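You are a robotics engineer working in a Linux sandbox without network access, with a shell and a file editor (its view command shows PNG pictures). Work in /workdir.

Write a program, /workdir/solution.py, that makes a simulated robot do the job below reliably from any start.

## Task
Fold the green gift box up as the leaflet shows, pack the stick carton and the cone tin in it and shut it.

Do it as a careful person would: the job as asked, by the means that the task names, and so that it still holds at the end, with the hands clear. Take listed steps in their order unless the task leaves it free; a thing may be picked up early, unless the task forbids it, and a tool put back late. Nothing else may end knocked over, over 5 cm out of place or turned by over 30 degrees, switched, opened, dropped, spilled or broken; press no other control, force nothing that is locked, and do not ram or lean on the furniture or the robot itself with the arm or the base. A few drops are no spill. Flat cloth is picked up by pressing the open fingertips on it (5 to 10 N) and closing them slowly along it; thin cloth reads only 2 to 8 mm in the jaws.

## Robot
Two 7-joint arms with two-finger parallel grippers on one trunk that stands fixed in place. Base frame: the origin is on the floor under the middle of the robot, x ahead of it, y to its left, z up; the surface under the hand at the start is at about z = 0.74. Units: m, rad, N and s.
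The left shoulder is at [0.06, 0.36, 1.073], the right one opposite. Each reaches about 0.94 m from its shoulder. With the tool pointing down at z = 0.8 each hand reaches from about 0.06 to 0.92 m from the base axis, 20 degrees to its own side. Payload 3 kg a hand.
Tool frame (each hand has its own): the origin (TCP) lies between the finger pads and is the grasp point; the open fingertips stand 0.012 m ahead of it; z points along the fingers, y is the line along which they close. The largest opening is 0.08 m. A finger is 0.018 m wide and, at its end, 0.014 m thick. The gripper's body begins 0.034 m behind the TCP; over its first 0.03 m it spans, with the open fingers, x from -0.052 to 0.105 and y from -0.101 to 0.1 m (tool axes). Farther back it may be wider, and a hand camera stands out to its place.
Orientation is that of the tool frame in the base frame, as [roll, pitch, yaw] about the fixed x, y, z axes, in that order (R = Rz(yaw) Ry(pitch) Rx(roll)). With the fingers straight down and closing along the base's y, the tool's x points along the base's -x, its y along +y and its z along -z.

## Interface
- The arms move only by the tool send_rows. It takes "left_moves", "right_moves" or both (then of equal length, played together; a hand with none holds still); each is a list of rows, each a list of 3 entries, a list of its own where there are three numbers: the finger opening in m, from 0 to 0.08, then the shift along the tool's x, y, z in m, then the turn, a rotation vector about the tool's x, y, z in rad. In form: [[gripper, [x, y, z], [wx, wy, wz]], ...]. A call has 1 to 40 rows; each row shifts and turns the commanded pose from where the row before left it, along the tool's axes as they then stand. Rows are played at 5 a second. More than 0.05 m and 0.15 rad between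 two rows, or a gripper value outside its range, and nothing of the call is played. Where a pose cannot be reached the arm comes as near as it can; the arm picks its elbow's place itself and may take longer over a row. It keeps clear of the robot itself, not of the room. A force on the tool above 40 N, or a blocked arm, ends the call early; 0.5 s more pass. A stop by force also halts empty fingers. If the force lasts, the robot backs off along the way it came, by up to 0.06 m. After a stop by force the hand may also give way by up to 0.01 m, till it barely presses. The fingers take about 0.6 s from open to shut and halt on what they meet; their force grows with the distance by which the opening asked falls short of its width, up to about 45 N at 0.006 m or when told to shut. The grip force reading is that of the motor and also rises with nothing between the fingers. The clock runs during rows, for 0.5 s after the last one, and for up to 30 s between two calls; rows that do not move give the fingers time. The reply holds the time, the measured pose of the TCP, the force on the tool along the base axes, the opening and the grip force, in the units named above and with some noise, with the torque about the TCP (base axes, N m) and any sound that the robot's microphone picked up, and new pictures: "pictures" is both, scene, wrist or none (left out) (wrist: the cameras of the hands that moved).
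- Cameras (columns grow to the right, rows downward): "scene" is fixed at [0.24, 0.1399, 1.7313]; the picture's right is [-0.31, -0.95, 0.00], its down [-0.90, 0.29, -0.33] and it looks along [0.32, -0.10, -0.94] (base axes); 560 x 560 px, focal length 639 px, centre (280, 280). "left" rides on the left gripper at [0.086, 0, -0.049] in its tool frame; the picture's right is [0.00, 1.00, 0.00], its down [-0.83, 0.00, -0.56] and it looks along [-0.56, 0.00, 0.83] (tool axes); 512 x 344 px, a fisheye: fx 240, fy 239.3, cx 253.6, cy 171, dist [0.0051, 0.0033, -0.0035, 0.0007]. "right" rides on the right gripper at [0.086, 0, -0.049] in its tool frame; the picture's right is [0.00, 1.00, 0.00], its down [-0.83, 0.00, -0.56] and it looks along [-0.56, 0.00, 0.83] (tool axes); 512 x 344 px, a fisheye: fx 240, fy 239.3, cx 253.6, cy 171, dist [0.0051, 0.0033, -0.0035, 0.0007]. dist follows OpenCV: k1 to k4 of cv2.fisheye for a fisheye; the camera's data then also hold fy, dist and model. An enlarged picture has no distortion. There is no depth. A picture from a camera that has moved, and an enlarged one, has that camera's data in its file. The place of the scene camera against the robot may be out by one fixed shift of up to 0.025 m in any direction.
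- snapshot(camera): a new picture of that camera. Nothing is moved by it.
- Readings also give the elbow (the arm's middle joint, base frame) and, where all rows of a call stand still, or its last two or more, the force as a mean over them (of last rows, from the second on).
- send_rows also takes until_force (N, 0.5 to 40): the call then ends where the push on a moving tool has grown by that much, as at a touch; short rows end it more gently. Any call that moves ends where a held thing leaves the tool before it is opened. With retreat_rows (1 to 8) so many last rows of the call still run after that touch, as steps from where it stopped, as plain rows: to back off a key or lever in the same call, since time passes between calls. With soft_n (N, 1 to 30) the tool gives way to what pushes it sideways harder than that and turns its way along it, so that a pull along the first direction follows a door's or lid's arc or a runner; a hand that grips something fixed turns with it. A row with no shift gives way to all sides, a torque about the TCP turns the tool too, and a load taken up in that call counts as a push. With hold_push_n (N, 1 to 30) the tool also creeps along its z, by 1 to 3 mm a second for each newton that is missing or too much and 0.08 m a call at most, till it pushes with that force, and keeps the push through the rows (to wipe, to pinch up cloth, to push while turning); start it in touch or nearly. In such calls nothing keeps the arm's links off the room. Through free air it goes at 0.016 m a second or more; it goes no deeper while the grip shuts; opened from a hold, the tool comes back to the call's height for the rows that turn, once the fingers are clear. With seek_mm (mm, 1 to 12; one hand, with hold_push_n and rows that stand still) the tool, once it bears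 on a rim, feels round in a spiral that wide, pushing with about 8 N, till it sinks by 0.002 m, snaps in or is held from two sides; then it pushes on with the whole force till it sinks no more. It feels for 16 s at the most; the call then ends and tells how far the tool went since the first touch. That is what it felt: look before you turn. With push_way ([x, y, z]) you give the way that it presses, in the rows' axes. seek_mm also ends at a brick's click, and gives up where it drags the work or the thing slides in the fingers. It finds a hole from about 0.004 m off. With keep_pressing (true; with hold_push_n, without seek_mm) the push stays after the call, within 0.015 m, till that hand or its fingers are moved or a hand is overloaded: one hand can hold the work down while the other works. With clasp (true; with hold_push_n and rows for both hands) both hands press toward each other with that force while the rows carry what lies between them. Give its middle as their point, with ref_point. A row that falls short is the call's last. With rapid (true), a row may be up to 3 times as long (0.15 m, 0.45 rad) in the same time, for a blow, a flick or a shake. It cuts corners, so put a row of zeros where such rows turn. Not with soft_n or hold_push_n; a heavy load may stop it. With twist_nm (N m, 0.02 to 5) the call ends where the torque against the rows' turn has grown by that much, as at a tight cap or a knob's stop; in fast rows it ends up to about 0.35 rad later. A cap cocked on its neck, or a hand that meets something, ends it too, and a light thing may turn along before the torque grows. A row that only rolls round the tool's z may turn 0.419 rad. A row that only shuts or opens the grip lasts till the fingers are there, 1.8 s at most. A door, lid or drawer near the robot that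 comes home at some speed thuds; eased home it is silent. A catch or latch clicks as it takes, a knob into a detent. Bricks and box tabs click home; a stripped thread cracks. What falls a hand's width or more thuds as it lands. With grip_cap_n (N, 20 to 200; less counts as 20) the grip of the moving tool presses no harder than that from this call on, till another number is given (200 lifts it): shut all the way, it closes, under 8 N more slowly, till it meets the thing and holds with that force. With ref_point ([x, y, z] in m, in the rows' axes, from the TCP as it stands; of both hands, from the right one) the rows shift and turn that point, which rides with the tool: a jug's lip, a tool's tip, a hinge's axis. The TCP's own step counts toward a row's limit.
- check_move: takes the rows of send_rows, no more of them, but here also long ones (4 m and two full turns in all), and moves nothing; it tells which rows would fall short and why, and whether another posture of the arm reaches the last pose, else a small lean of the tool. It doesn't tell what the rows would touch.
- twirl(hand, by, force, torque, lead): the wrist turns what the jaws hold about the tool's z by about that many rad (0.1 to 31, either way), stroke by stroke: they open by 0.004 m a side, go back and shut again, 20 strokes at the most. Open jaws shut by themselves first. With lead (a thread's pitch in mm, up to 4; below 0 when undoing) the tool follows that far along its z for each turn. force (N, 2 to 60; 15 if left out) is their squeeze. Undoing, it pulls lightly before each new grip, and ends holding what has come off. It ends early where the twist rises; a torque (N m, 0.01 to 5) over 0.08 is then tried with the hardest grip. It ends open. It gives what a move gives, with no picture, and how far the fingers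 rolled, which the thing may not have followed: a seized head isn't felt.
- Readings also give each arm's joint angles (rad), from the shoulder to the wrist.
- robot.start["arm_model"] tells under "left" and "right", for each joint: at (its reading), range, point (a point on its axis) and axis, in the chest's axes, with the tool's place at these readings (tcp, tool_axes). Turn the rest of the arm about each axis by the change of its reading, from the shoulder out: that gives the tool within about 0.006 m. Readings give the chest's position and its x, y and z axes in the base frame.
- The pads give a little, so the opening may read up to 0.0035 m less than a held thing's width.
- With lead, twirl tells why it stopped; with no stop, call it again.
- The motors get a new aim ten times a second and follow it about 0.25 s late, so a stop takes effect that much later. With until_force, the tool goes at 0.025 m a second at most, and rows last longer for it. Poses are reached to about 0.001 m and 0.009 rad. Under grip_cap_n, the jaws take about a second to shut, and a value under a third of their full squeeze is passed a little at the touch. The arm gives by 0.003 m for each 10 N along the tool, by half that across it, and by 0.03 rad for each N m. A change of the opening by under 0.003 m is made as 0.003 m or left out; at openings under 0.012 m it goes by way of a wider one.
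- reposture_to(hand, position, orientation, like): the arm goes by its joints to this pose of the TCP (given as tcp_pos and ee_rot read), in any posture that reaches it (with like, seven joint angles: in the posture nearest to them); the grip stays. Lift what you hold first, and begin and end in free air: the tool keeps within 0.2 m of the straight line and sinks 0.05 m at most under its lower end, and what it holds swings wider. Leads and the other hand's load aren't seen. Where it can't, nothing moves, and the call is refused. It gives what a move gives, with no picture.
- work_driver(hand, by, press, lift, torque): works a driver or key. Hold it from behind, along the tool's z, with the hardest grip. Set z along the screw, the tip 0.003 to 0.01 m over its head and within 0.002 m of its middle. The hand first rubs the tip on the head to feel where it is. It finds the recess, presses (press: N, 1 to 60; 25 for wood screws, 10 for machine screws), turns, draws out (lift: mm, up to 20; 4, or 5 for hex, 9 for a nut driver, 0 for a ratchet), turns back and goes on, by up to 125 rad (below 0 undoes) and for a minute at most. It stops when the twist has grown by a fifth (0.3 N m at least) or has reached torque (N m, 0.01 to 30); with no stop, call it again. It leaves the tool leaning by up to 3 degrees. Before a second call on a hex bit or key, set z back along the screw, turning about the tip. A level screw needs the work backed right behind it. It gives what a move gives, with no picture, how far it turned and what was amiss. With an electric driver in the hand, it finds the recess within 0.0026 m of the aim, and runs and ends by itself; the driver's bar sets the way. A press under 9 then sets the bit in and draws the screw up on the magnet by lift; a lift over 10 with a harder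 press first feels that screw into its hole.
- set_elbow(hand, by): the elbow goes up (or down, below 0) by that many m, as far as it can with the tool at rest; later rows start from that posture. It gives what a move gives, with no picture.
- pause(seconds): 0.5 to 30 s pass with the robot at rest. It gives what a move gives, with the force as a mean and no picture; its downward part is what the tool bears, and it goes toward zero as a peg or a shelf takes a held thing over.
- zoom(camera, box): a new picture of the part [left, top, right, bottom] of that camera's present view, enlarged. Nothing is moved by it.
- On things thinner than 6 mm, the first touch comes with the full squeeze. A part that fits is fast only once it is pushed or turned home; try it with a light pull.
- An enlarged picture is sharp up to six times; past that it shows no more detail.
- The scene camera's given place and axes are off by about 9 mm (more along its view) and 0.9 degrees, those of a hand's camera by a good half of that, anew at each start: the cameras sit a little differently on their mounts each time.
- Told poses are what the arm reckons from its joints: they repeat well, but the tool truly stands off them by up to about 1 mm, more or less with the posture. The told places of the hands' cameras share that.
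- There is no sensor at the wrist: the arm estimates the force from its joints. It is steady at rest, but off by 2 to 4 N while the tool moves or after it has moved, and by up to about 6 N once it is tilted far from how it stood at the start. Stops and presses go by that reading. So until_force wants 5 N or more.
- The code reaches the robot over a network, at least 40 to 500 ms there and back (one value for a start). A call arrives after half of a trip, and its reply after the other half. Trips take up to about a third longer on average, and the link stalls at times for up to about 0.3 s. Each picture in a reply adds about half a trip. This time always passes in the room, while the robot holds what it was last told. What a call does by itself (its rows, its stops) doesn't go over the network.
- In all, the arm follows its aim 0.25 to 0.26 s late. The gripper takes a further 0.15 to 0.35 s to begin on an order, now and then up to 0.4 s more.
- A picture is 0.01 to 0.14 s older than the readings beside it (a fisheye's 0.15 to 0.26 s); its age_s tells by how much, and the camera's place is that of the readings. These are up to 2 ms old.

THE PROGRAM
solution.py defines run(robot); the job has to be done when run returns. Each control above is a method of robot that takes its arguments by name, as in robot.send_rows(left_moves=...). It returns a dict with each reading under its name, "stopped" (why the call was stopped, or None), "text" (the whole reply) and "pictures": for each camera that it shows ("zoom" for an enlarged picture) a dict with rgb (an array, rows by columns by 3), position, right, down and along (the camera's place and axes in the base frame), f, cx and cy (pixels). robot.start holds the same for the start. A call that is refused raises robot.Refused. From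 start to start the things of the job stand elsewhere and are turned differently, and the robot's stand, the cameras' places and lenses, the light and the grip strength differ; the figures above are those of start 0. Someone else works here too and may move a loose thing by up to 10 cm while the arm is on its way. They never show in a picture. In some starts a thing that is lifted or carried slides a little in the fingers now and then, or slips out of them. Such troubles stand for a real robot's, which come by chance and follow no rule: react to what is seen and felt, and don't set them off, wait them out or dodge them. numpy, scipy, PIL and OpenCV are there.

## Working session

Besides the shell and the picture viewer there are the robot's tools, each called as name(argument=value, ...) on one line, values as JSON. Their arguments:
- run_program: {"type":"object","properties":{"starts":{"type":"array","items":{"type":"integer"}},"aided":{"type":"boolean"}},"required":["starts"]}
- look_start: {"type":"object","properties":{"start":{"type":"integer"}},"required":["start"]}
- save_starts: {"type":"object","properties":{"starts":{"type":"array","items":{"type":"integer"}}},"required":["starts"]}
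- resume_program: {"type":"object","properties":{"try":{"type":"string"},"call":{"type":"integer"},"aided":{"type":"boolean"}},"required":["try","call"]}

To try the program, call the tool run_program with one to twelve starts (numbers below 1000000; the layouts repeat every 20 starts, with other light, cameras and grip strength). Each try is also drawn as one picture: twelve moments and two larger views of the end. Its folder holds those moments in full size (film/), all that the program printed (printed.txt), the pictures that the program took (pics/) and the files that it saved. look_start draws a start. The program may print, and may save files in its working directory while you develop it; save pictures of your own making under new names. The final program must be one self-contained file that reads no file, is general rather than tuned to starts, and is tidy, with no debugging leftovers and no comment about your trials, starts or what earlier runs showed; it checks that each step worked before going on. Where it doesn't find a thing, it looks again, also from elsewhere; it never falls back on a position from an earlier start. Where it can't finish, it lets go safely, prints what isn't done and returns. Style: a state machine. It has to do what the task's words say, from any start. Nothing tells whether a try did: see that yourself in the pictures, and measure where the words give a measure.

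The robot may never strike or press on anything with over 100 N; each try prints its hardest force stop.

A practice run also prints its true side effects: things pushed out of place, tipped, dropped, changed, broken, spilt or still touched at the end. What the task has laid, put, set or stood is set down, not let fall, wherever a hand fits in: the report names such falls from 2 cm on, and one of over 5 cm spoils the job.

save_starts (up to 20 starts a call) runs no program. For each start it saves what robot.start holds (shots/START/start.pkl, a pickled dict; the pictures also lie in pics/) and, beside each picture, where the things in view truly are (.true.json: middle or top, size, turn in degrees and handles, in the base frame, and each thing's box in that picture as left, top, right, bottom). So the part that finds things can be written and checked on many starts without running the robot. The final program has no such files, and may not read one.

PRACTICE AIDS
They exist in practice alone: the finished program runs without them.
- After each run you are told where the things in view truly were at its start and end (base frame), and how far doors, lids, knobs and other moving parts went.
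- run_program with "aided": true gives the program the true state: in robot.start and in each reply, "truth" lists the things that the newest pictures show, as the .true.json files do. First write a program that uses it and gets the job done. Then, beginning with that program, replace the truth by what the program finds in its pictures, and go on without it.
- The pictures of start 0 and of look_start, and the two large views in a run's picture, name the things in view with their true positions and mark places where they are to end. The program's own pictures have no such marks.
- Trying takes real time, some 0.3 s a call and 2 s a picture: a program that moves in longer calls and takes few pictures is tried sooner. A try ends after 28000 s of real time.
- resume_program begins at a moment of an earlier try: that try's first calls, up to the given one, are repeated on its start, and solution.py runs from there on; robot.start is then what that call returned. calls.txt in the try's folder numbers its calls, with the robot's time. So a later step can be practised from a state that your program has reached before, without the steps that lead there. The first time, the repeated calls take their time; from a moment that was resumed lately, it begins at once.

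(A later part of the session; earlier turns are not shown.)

```bash
cd /workdir; cat src/p6_steps.py
```

```text
# ---------------------------------------------------------------- the steps

def front_edge_arc(box, hinge, table):
    """Poses in which the left fingers bear on the front wall's edge while it swings up."""
    def pose(angle, squeeze, depth=0.0, lean=0.0):
        c, sn = cs(angle)
        edge = vec(hinge, table + 1.5) + (60.2 - squeeze) * vec(-c, sn) - 1.5 * vec(sn, c)
        return front_pose(box, *(edge + depth * cs(min(lean, 90 - angle))[::-1] * (1, -1)), lean)
    return pose


class Job(Bench):
    """The states. Each begins and ends with the hands free and checks its result."""

    def check(self, state, least):
        """Makes sure that the folds of a state stand at least at an angle."""
        self.look(*NAME, scan=STATES[state].folds)
        for name in STATES[state].folds:
            self.require(name, least)

    def draw_near(self):
        """Brings a box that has been pushed away back within the hands' reach."""
        if not self.stands_at(self.second_place(), 35):
            self.release_front(LEFT, self.hold_front(LEFT))
            self.overlook(*NAME)
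            self.look(*NAME)

    def survey(self):
        """Finds the card, the items and the table, and measures how the hands' cameras sit."""
        arms, aside = self.arms, vec(*((0, 0, 0), (40, -30, 30), (-30, 30, 60))[self.tries["survey"] % 3 - 1])
        arms.move(both(lambda s: survey_pose(s, 400, -s * 210, 290, fwd=-15).moved(aside)))
        views = arms.views(*NAME)
        card = search_card(views, {"x": 520, "y": 0, "yaw": 0}, 350, 180)
        card = fit_card(views, card, {"x": 30, "y": 30, "yaw": 10})
        x, y, _ = frame_of(card).world(0, 60, 0).clip((420, -150, 0), (580, 80, 0))
        for ahead, apart, outward, fwd, side in ((30, 190, 165, 12, 8), (0, 170, 90, 0, -10), (-50, 170, 0, -10, 5)):
            arms.move({s: survey_pose(s, x + ahead, y - s * apart, 190, outward, fwd, side).moved(aside / 2)
                       for s in NAME})
            views += arms.views(*NAME)
        self.card = calibrate(views, card)
        doubt = {"x": 3, "y": 3, "yaw": 1}
        if min(agreement([view], fit_card([view], self.card, doubt, (5, 3))) for view in views) < 0.6:
            raise Trouble("the flat card was not seen clearly")
        self.desk = map_desk(views, self.card)
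        for s in NAME:
            arms.correct(s, vec(self.card[s, 6], self.card[s, 7], 0))
        self.note_items(views)

    def needed_room(self):
        """The part of the table that the card and the fingers will still sweep."""
        flat = "front" not in self.card
        first, second = self.first_place() if flat else self.box, self.second_place()
        busy = footprint(second, (-370, -70), (370, 70)) | footprint(second, (-250, -200), (250, 100))
        for t in np.linspace(0, 1, 5):
            busy |= footprint(Frame(*(first.o + t * (second.o - first.o))[:2], -90), (-245, -125), (245, 70))
        if flat:
            path, sense = next_slide(self.box, first, self.desk)
            if sense < 0:
                path += next_slide(path[-1], first, self.desk)[0]
            for frame in path[::3] + [first]:
                busy |= grown(under_card(frame) | footprint(frame, (-195, 110), (195, 145)), 12)
        return busy

    def clear_room(self):
        """Puts aside the items that lie in the way; tells whether there were any."""
        for item in (CARTON, TIN):
            if item not in self.items:
                self.search_item(item)
        busy = self.needed_room()
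        in_way = [item for item, frame in self.items.items() if (busy & under_item(item, frame)).any()]
        for item in in_way:
            self.park(item, busy)
        return bool(in_way)

    def make_room(self):
        """Looks where the items lie now, and puts them aside if need be."""
        self.note_items(self.look(*NAME))
        if self.clear_room():
            self.look(*NAME)

    def align(self):
        """Slides the flat card, by the notches beside its wings, to where both hands can work on it."""
        arms, goal = self.arms, self.first_place()
        self.clear_room()
        path, sense = next_slide(self.box, goal, self.desk)
        swing = wrap(path[-1].yaw - path[0].yaw)

        def strain(s, camera):
            turned = outward_turn(s, path[0].hand((0, 0, 0), camera))
            return max(abs(turned - 65), abs(turned + s * swing - 65))

        camera = {s: min((-90, 90), key=lambda c: strain(s, c)) for s in NAME}

        def notch(frame, out, z):
            return lambda s: notch_pose(frame, s, sense * s, camera[s], out, z[s] if isinstance(z, dict) else z)

        arms.move(both(notch(path[0], 33, 150)), both(notch(path[0], 33, 90)))
        self.note_items(self.look(*NAME))
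        box = self.box
        if not self.stands_at(path[0], 15):
            raise Trouble("the card was moved")
        path = slide_path(box, path[-1], self.desk)
        arms.move(both(notch(box, 33, 12)))
        table = self.touch_table(lambda s, z: notch(box, 33, z)(s), NAME)
        z = {s: table[s] + 0.7 for s in NAME}
        arms.work(both(notch(box, 33, z)), both(notch(box, 0, z), step=8),
                  *(both(notch(frame, 0, z), step=11) for frame in path[1:]), rest(),
                  both(notch(path[-1], 13, 2.5), 2), both(notch(path[-1], 30, 130)))
        self.card.update(x=path[-1].o[0], y=path[-1].o[1], yaw=path[-1].yaw)
        self.note_items(self.look(*NAME))
        self.overlook(*NAME)
        off = abs(goal.local(self.box.o))
        if off[0] > 15 or off[1] > 10 or abs(wrap(self.box.yaw - goal.yaw)) > 4:
            return "align"

    def feel_front_edge(self, table):
        """Pushes the left fingers against the front wall's edge; notes how far back it truly lies."""
        arms, box = self.arms, self.box
        arms.work(to(LEFT, front_pose(box, -120.7, table + 0.4)))
        for push in (3, 6):
            arms.work(to(LEFT, front_pose(box, push - 116.7, table), step=1.2), rest())
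            resisted = -arms.lag(LEFT) @ box.R[:, 1]
            if resisted > 1.5:
                self.edge_error = push - resisted
                return
        raise Trouble("the front edge was not felt")

    def reach_front(self, y, lean):
        """Pins the card with the right hand and brings the left one to the table before it."""
        arms, box = self.arms, self.box
        if outward_turn(RIGHT, arms.aim[RIGHT]) < 150:
            arms.move({RIGHT: box.hand((140, y + 30, 150), 10, gap=70), LEFT: front_pose(box, -140, 130)})
        arms.move({RIGHT: pin_pose(box, y, lean).raised(65), LEFT: front_pose(box, -140, 80)})
        self.look(*NAME)
        if not self.stands_at(box, 15):
            raise Trouble("the card was moved")
        self.pin(RIGHT, pin_pose(self.box, y, lean), 11, -4)
        self.expect({"back": self.card.get("back", 0) + self.card.pop("pitch", 0)}, 3)
        self.slack.pop("pitch", None)
        arms.move(to(LEFT, front_pose(self.box, -135, 50)))
        self.look(LEFT)
        box = self.box
        arms.move(to(LEFT, front_pose(box, -123, 14)))
        return self.touch_table(lambda s, z: front_pose(box, -122, z), [LEFT])[LEFT] - 0.1

    def crease(self):
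        """Creases the back hinge by tipping the base up, so that the lid's end will stand off the table."""
        arms = self.arms
        if self.card.get("pitch", 0) > 9:
            self.expect({"back": 0, "front": 0}, 2)
            return "front wall"
        if not self.stands_at(self.first_place(), 24):
            return "align"
        self.make_room()
        table = self.reach_front(70, 25)
        self.feel_front_edge(table)
        box, hinge = self.box, vec(56.5 + self.edge_error, table + 1.5)

        def pose(angle, squeeze):
            wall = cs(angle + ramp(angle, (0, 22, 30), (0, 9, 10)))
            edge = hinge + (113 * cs(angle) + (60.2 - squeeze) * wall) * (-1, 1) - 1.5 * wall[::-1]
            return front_pose(box, *edge, ramp(angle, (12, 45), (0, 20)))

        angles = (0, 0.3, 0.8, 1.5, 2.5, 4, 6, 8, 10, 12.5, 15, 17.5, 20, 22.5, 25, 28, 31, 34, 37, 40, 44, 48, 52)
        arms.work(*through(LEFT, (pose(a, ramp(a, (0, 8), (3, 4.3))) for a in angles)), rest(6),
                  *through(LEFT, (pose(44, 2), pose(36, 0), pose(28, -6), front_pose(box, -135, 90, 10))))
        self.unpin(RIGHT, pin_pose(box, 70, 25), 60)
        self.expect({"pitch": 16}, 3)
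        self.expect({"back": 0, "front": 0}, 2)
        self.check("crease", 9)

    def front(self):
        """Raises the front wall, in two pushes, and overbends it till it stays upright."""
        arms = self.arms
        table = self.reach_front(14, 26)
        box, flat = self.box, self.card["front"] < 8
        if flat:
            self.feel_front_edge(table)
        arc = front_edge_arc(box, self.edge_error - 56.5, table)
        if flat:
            angles = (0, 1, 2.5, 4.5, 7, 10, 13, 16, 20, 24, 28, 32, 36, 39)
            rising = (arc(a, ramp(a, (0, 15), (3.5, 5)), 0, ramp(a, (7, 39), (0, 12))) for a in angles)
            arms.work(*through(LEFT, rising), rest(5),
                      *through(LEFT, (arc(30, 3, 0, 9), arc(18, 0, 0, 4), arc(12, -4, 0, 4))))
        arms.work(to(LEFT, front_pose(box, -130, 20, 4)))
        self.unpin(RIGHT, pin_pose(box, 14), 12)
        self.pin(RIGHT, pin_pose(box, 32), 8, -1.5)

        harder = 0 if flat else min(self.tries["front wall"] - 1, 2)

        def pose(a):
            squeeze = ramp(a, (11, 18, 30, 45, 70), (1.5 + harder, 2.5 + harder, 1.5 + harder, 0.5, 0))
            return arc(a, squeeze, ramp(a, (35, 70), (8, 12)), ramp(a, (12, 50, 90, 145, 159), (0, 24, 32, 32, 30)))

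        angles = (13, 16, 20, 25, 30, 36, 43, 51, 60, 70, 81, 92, 103, 113, 122, 129, 135, 140, 144, 148, 152, 156, 159)
        arms.work(*through(LEFT, (front_pose(box, -122, table + 4, 2), arc(11, -3, 8), arc(11, 0, 8))),
                  to(LEFT, pose(11), 2), *through(LEFT, map(pose, angles)))
        arms.wait(20)
        arms.work(*through(LEFT, map(pose, (148, 135, 120, 105, 90, 78))),
                  *through(LEFT, (front_pose(box, -95, 55, 22), front_pose(box, -110, 130, 10))))
        self.expect({"front": 91, "left front ear": -33, "right front ear": -33}, 5)
        self.look(*NAME, scan=STATES["front wall"].folds)
        self.unpin(RIGHT, pin_pose(box, 32), 110)
        self.expect({"pitch": self.card["back"], "back": 0}, 3)
        self.require("front", 85)

    def back(self):
        """Raises the back wall by the lid's end and overbends it till it stays upright."""
        arms, box = self.arms, self.box

        def pin_at():
            return self.box.hand((-203, 0, 3), 180, gap=72)

        arms.move({RIGHT: rear_pose(box, 200, 240 if self.card["back"] > 30 else 170), LEFT: pin_at().raised(150)})
        arms.reposture(LEFT, pin_at().raised(130))
        arms.move({RIGHT: rear_pose(box, 286, 110), LEFT: pin_at().raised(70)})
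        self.look(*NAME)
        if not self.stands_at(box, 15):
            raise Trouble("the card was moved")
        pinned = pin_at()
        arms.move(to(LEFT, pinned.raised(45)))
        self.pin(LEFT, pinned, 8, 1.5)
        self.expect({"back": self.card["back"] + self.card.pop("pitch", 0)}, 3)
        self.slack.pop("pitch", None)
        self.look(*NAME)
        box = self.box

        def behind(angle, radius, lean):
            lid = cs(angle + ramp(radius, (61, 130, 200), (0, 6, 9.5)))
            spot = (56.5, 1.5) + min(radius, 61.2) * cs(angle) + max(radius - 61.2, 0) * lid + 1.5 * lid[::-1] * (1, -1)
            return rear_pose(box, *spot, lean)

        def at_end(angle):
            lean, flap = ramp(angle, (16, 24, 50, 70), (0, 8, 28, 42)), angle + ramp(angle, (18, 45), (0, 9))
            end = (56.5, 1.5) + 61.2 * cs(angle) + 163.9 * cs(flap) + 1.5 * cs(flap)[::-1] * (1, -1)
            return rear_pose(box, *(end - ramp(angle, (25, 55), (24, 15)) * cs(min(lean, 90 - flap))[::-1]), lean)

        arms.move(to(RIGHT, rear_pose(box, 286, 70)), to(RIGHT, rear_pose(box, 284, 40)))
        arms.work(to(RIGHT, at_end(16), 3), *through(RIGHT, map(at_end, range(19, 65, 3))),
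                  *through(RIGHT, (behind(a, 210, ramp(a, (64, 72), (38, 42))) for a in range(68, 105, 4))),
                  *through(RIGHT, (behind(104 + (210 - r) / 40, r, 42) for r in range(195, 40, -15))), rest(),
                  *through(RIGHT, (behind(a, 48, ramp(a, (114, 134), (40, 36)))
                                   for a in (114, 121, 128, 134, 139, 142, 145, 148, 151, 154, 156))))
        arms.wait(15)
        arms.work(*through(RIGHT, (behind(140, 48, 36), behind(120, 48, 38), behind(100, 48, 43),
                                   rear_pose(box, 110, 50, 45), rear_pose(box, 170, 60, 30))))
        self.unpin(LEFT, pinned, 90)
        arms.move({RIGHT: box.hand((210, 190, 130), 45, -10, 10, 80), LEFT: overlook_pose(box, LEFT)},
                  to(RIGHT, box.hand((260, 110, 150), 0, -6, 15)))
        self.overlook(*NAME)
        self.expect({"back": 85, "lid": 0, "left back ear": -8, "right back ear": -8}, 4)
        self.check("back wall", 70)

    def ears(self, s):
        """Folds both ears on one side in while the other hand holds the box."""
        arms = self.arms
        self.make_room()
        held = self.hold_front(-s)
        self.look(s)
        for wall in ("back", "front"):
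            name, box, angle = f"{NAME[s]} {wall} ear", self.box, min(self.card[wall] + 2, 90)
            if self.card[name] > 60:
                continue

            def pose(a):
                return ear_pose(box, s, wall, angle, a)

            if wall == "back":
                arms.move(to(s, box.hand((s * 260, 110, 130), -90 + s * 90, -6, s * 20, 80)))
            first = 1.3 * min(self.card[name], 0) - 9
            arms.move(*through(s, (pose(first - 7).drawn_back(110), pose(first - 2).drawn_back(30), pose(first))))
            last, stays = ((130, 135, 138), 72) if wall == "back" else ((131, 139, 146, 150, 152), 82)
            angles = (*np.arange(first + 12, 24, 8), 28, 40, 53, 67, 82, 96, 110, 121, *last)
            arms.work(*through(s, map(pose, angles)), rest(14),
                      *through(s, map(pose, (130, 112, 94, 75, 55, 40))), to(s, pose(40).drawn_back(100)))
            self.expect({name: stays}, 4)
        self.overlook(s)
        self.release_front(-s, held)
        self.overlook(-s)
        self.check(f"{NAME[s]} ears", 50)

    def lift_side(self, s, held):
        """Tips the box by its lid to get the fingers under a side flap that lies flat."""
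        box = self.box

        def holder(radius, roll=0.0):
            return {-s: tuck_grip_pose(held, -s, 90, radius, 0, roll)}

        self.arms.work(to(s, side_pose(box, s, 250, 30, 30)) | holder(203, 8.5),
                       to(s, side_pose(box, s, 230, 18, 30), 2), to(s, raising_pose(box, s, 0, 8.5), 3), rest(3),
                       *(to(s, raising_pose(box, s, 24 * t, 8.5 * (1 - t))) | holder(203, 8.5 * (1 - t))
                         for t in np.linspace(0.1, 1, 10)), holder(199.5) | rest(2), rest())

    def fold_side(self, s, held):
        """Stands a side flap upright and folds it in over the ears with the back of one finger."""
        arms, box = self.arms, self.box
        arms.move(to(s, side_pose(box, s, 260, 100, 20)))
        if self.card.get(f"{NAME[s]} outer", 0) < 25:
            self.lift_side(s, held)
        else:
            arms.work(to(s, side_pose(box, s, 260, 30, 30)), to(s, raising_pose(box, s, 24), step=10))
        angles = (27, 30, 34, 39, 44, 50, 56, 61, 66, 71, 76, 81, 86, 89)
        arms.work(*through(s, (raising_pose(box, s, a) for a in angles)), rest(3),
                  *through(s, (folding_pose(box, s, *FOLD_OVER[0], gap) for gap in range(8, 65, 8))), rest(4))
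        arms.work(*through(s, (folding_pose(box, s, *spot) for spot in FOLD_OVER[1:]), step=6), rest(2))

    def gather_side(self, s):
        """Takes a side flap that has sprung half open between the fingers again."""
        box = self.box
        poses = [gathering_pose(box, s, a, ramp(a, (40, 89), (46, 34))) for a in np.linspace(36, 89, 12)]
        self.arms.move(to(s, poses[0].drawn_back(150)), to(s, poses[0].drawn_back(100)))
        self.arms.work(to(s, poses[0], step=10), *through(s, poses[1:]), rest(2),
                       *through(s, (gathering_pose(box, s, 89, lean) for lean in (28, 21, 14, 7, 0))),
                       to(s, box.hand((s * 90, -8, 24)), step=5))

    def lock_side(self, s):
        """Pinches the two walls together and presses their top with the palm; tells whether the tabs clicked."""
        arms, box, clicks = self.arms, self.box, self.arms.clicks

        def astride(x, z, gap, rows=1):
            return to(s, box.hand((s * x, -8, z), gap=gap), rows)

        def squeeze():
            wide = arms.width(s) + 8
            arms.work(astride(103, 24, wide), rest(2), astride(103, 28, wide), rest(2), astride(103, 28, 0), rest(4))

        def press(depth):
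            arms.work(astride(104, 24, 13), rest(3), astride(104, depth, 13, 6), rest(2))

        def press_pinched(depth):
            arms.work(astride(104, depth, 0), rest(3), astride(104, depth, 13), rest(3),
                      astride(104, 12, 13, 2), rest(2))

        arms.work(astride(100, 24, 35), rest(2), astride(101, 24, 20), rest(3), astride(103, 24, 0), rest(4))
        caught = arms.width(s) > 6
        self.expect({f"{NAME[s]} outer": 50, f"{NAME[s]} top": 45 * caught, f"{NAME[s]} inner": 55 * caught}, 6)
        for attempt in range(4 * caught):
            if attempt or arms.width(s) > 10.5:
                squeeze()
            if 6 < arms.width(s) < 12:
                press(14)
                for depth in (15, 13.5):
                    if arms.clicks == clicks:
                        press_pinched(depth)
            if arms.clicks > clicks:
                arms.work(astride(104, 10, 13, 3), rest(2))
                break
        arms.work(astride(104, 20, 50), rest(3), astride(104, 130, 50))
        return arms.clicks > clicks

    def side(self, s):
        """Raises a side flap, folds it in over the ears and presses it till its tabs click home."""
        name = NAME[s]
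        self.make_room()
        self.draw_near()
        held = self.hold_tuck(-s)
        self.look(s)
        if self.card.get(f"{name} inner", 0) > 25 and self.card[f"{name} outer"] > 25:
            self.gather_side(s)
        else:
            self.fold_side(s, held)
        locked = self.lock_side(s)
        self.overlook(s)
        self.release_tuck(-s, held)
        self.overlook(-s)
        if not locked:
            raise Trouble(f"the {name} side did not lock")
        self.expect({f"{name} outer": 89.5, f"{name} top": 88.5, f"{name} inner": 91, f"{name} front ear": 89.5,
                     f"{name} back ear": 89.5, "front": 89, "back": 89.5, "lid": 0}, 1.0)
        self.look(*NAME)

    def pack_tin(self):
        """Sets the tin down in a front corner, out of the carton's way."""
        arms = self.arms
        corner = -self.hand_for(CARTON) if CARTON in self.items else RIGHT
        s = self.pick(TIN)
        box = self.box
        spot = box.hand((corner * 42, -19, 14.5), side=-corner * 7, gap=0)
        arms.move(to(s, arms.aim[s].raised(100)), to(s, box.hand((s * 270, -40, 120))),
                  to(s, box.hand((corner * 42, -40, 115))), to(s, spot.raised(80)), to(s, spot.raised(15)),
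                  to(s, spot, 4), rest())
        self.put(60, spot.raised(115))
        self.overlook(s)
        self.look(*NAME)
        if CARTON not in self.items:
            return "inspection"

    def pack_carton(self):
        """Rests the carton's far end on the base and lets the other end down."""
        arms = self.arms
        s = self.pick(CARTON, 60)
        box = self.box
        spot = carton_pose(box, s, 0)
        above = spot.moved(box.R @ (0, -20, 110))
        arms.move(to(s, arms.aim[s].raised(140)), to(s, box.tool((s * 200, -60, 200), attitude(90 - s * 90, 10))),
                  to(s, above), to(s, spot.raised(30)), to(s, spot, 6), rest())
        self.put(44, above)
        self.overlook(s)
        self.look(*NAME)

    def inspect(self):
        """Looks into the box: both items must lie in it, clear of where the lid's flaps come down."""
        arms, views = self.arms, []
        for s in NAME:
            arms.move(to(s, self.box.hand((s * 150, -40, 240), -90 + s * 90, gap=80)),
                      to(s, self.box.hand((-s * 50, -30, 240), -90 + s * 90, side=-s * 10)))
            views += arms.views(s)
            inside = footprint(self.box, (-105, -58), (105, 58))
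            seen = {item: best_sighting(views, self.card, item, inside, CARD) for item in (TIN, CARTON)}
            arms.move(to(s, self.box.hand((s * 150, -40, 240), -90 + s * 90)))
            self.overlook(s)
            if all(sighting and sighting.whole for sighting in seen.values()):
                break
        for item, state in ((TIN, "tin"), (CARTON, "carton")):
            if not seen[item]:
                return state
            self.items.pop(item, None)
        if self.tries["inspection"] < 5 and any(self.straighten(item, seen[item].frame) for item in seen):
            return "inspection"

    def straighten(self, item, lying):
        """Drags an item by its top if it lies too near the front or a side; tells whether it did."""
        box, way = self.box, cs(wrap(lying.yaw - self.box.yaw, 180))
        middle = box.local(lying.o)[:2]
        half = abs(way) * (item.length - item.width) / 2 + item.width / 2
        if item is CARTON:
            half = (abs(way) * item.length + abs(way[::-1]) * item.width) / 2
        if abs(middle[0]) + half[0] < 91 and middle[1] - half[1] > -51:
            return False
        shift = middle.clip(half - (80, 43), (80, 55) - half) - middle
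        s = LEFT if middle[0] < 0 else RIGHT
        spot = middle + way * np.clip(s * 40 - middle[0] - shift[0] / 2, *vec(-0.4, 0.4) * item.length)
        self.arms.move(to(s, box.hand((s * 200, -40, 150), gap=0)), to(s, dragging_pose(box, s, spot, 120)),
                       to(s, dragging_pose(box, s, spot, 28)))
        self.arms.work(to(s, dragging_pose(box, s, spot, 19.5), 4), rest(),
                       to(s, dragging_pose(box, s, spot + shift, 19.5), step=3), rest(),
                       to(s, dragging_pose(box, s, spot + shift, 25), 2), to(s, dragging_pose(box, s, spot, 120)),
                       to(s, box.hand((s * 200, -40, 150))))
        self.overlook(s)
        self.look(*NAME)
        return True

    def wing(self, s):
        """Overbends a wing of the lid, so that it will pass inside the side wall."""
        arms, name = self.arms, f"{NAME[s]} wing"
        self.draw_near()
        held = self.hold_tuck(-s)
        self.look(s)
        box = self.box

        def pose(a):
            return wing_pose(box, s, a)

        arms.move(to(s, box.hand((s * 260, 60, 190), -90 + s * 70, gap=0)),
                  *through(s, (pose(-35).drawn_back(90), pose(-30).drawn_back(30), pose(-25))))
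        angles = (-5, 3, 10, 18, 28, 40, 53, 67, 82, 96, 110, 121, 130, 137, 144, 151, 158, 165)
        arms.work(*through(s, map(pose, angles)))
        arms.wait(6)
        arms.work(*through(s, map(pose, (145, 125, 105, 85, 65, 45))), to(s, pose(45).drawn_back(100)))
        self.overlook(s)
        self.release_tuck(-s, held)
        self.overlook(-s)
        self.expect({name: 96}, 4)
        self.check(name, 72)

    def tuck(self):
        """Creases the tuck flap while the left hand holds the side wall."""
        self.draw_near()
        arms, box, first = self.arms, self.box, self.card.get("tuck", 0)
        wall = box.hand((-105.2, -28, 46), fwd=25)
        clear = wall.raised(20).drawn_back(90)
        arms.move({LEFT: box.hand((-190, -55, 180), -100, 12, gap=50), RIGHT: box.hand((220, 30, 270), 0, 0, 20, 60)},
                  to(LEFT, clear), to(LEFT, wall.drawn_back(35)), to(LEFT, wall, step=20))
        self.pinch(LEFT, 9.5)
        arms.work(to(LEFT, wall.raised(-2), 2), rest())
        arms.move(*through(RIGHT, (box.hand((200, 56, 280), 180, 0, 35), crease_pose(box, first).drawn_back(70))),
                  to(RIGHT, crease_pose(box, first), step=25))
        self.pinch(RIGHT, CARD)
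        angles = [a for a in (3, 7, 12, 18, 24, 31, 38, 45, 51, 57, 63, 68, 73, 78) if a > first]
        arms.work(to(RIGHT, crease_pose(box, first, down=2), 2),
                  *through(RIGHT, (crease_pose(box, a, down=2) for a in angles)))
        arms.wait(4)
        arms.work(*through(RIGHT, (crease_pose(box, a, down=ramp(a, (52, 78), (0, 2))) for a in (72, 65, 58, 52, 46))),
                  rest(2), grip(RIGHT, 40), rest(2), to(RIGHT, crease_pose(box, 46).drawn_back(70)))
        arms.work(to(LEFT, wall, 2), grip(LEFT, 50), rest(2), to(LEFT, wall.drawn_back(35)), to(LEFT, clear))
        self.overlook(*NAME)
        self.expect({"tuck": 43}, 4)
        self.check("tuck flap", 28)

    def shut(self):
        """Bends the tuck flap under with one finger, leads it in behind the front wall and presses the lid home."""
        if self.card["lid"] < 10:
            self.draw_near()
        arms, box, lid, tuck = self.arms, self.box, max(self.card["lid"], 0), self.card["tuck"] - 4
        gap, radius = 36.6, 76.8

        def tucking(lid, tuck, gap=60.0):
            return lid_pose(box, tucking_spot(lid, tuck, max(0, lid - 31)), max(0, lid - 31), gap)

        def pressing(lid, lean=0.0, gap=gap + 24):
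            return pressing_pose(box, lid, radius, lean, gap)

        arms.move({RIGHT: box.hand((200, 10, 260), -10, gap=60), LEFT: steadying_pose(box, 0).drawn_back(110)},
                  to(LEFT, steadying_pose(box, 0).drawn_back(25)))
        arms.work(*through(LEFT, (steadying_pose(box, -6), steadying_pose(box, -2))), rest(),
                  to(LEFT, steadying_pose(box, 8.5), 8), rest(2))
        if not 5 < arms.lag(LEFT)[2] < 13:
            raise Trouble("the fingertips did not land on the side")
        if lid < 66:
            arms.move(*through(RIGHT, (tucking(lid, tuck).raised(50), tucking(lid, tuck).raised(5))))
            bends = [(max(a, lid), max(b, tuck)) for a, b in LID_WAY]
            arms.work(*through(RIGHT, (tucking(*bend) for bend in bends[:8]), step=6), rest(2),
                      *through(RIGHT, (tucking(*bends[7], g) for g in (52, 45, gap))), rest(4))
            arms.work(*through(RIGHT, (tucking(*bend, gap) for bend in bends[8:]), step=6), rest(3))
            righting = (pressing(max(66.5, 66 + i), 30 - 5 * i, gap + 4 * i) for i in range(7))
            arms.work(*through(RIGHT, righting), rest(2))
        else:
            arms.move(to(RIGHT, pressing(66).raised(60)), to(RIGHT, pressing(66)))
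        arms.work(*through(RIGHT, map(pressing, (74, 77, 80, 83, 86, 88, 90, 91, 92.4))), rest(12))
        blocked = arms.lag(RIGHT)[2] > 3.5
        arms.work(*through(RIGHT, map(pressing, (88, 84, 80, 70))), to(RIGHT, pressing(70).raised(120)))
        arms.work(to(LEFT, steadying_pose(box, -3), 4), to(LEFT, steadying_pose(box, -3).drawn_back(110)))
        self.overlook(*NAME)
        if blocked:
            raise Trouble("the lid does not go home")
        self.expect({"lid": 90, "tuck": 90}, 1.5)
        self.check("lid", 82)


State = namedtuple("State", "action folds tries retry", defaults=({}, 3, None))
EAR_RANGE = (-40, 100)
STATES = {
    "survey": State(Job.survey),
    "align": State(Job.align, tries=9),
    "crease": State(Job.crease, {"pitch": (0, 30)}, 5),
    "front wall": State(Job.front, {"front": (0, 105)}, 4),
    "back wall": State(Job.back, {"back": (0, 100)}, 4),
    "right ears": State(lambda job: job.ears(RIGHT), {"right back ear": EAR_RANGE, "right front ear": EAR_RANGE}),
    "left ears": State(lambda job: job.ears(LEFT), {"left back ear": EAR_RANGE, "left front ear": EAR_RANGE}),
    "left side": State(lambda job: job.side(LEFT), {"left outer": (0, 90)}, 5),
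    "right side": State(lambda job: job.side(RIGHT), {"right outer": (0, 90)}, 5),
    "tin": State(Job.pack_tin, tries=5, retry="inspection"),
    "carton": State(Job.pack_carton, tries=5, retry="inspection"),
    "inspection": State(Job.inspect, tries=12),
    "right wing": State(lambda job: job.wing(RIGHT), {"right wing": (0, 120)}),
    "left wing": State(lambda job: job.wing(LEFT), {"left wing": (0, 120)}),
    "tuck flap": State(Job.tuck, {"tuck": (0, 54)}),
    "lid": State(Job.shut, {"lid": (0, 92)}, 5),
}


def run(robot):
    """Goes through the states in order, unless one names another; after trouble it tries again."""
    job, order = Job(robot), [*STATES, "done"]
    name, troubled = order[0], False
    while name != "done" and job.tries[name] < STATES[name].tries:
        state = STATES[name]
        job.tries[name] += 1
        try:
            if troubled:
                job.recover(state.folds)
            name, troubled = state.action(job) or order[order.index(name) + 1], False
        except (Trouble, robot.Refused) as trouble:
            print(f"{name}: {trouble}")
            name, troubled = state.retry or name, True
    if name != "done":
        with suppress(Trouble, robot.Refused):
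            job.let_go()
        print("Not done:", ", ".join(order[order.index(name):-1]))
```

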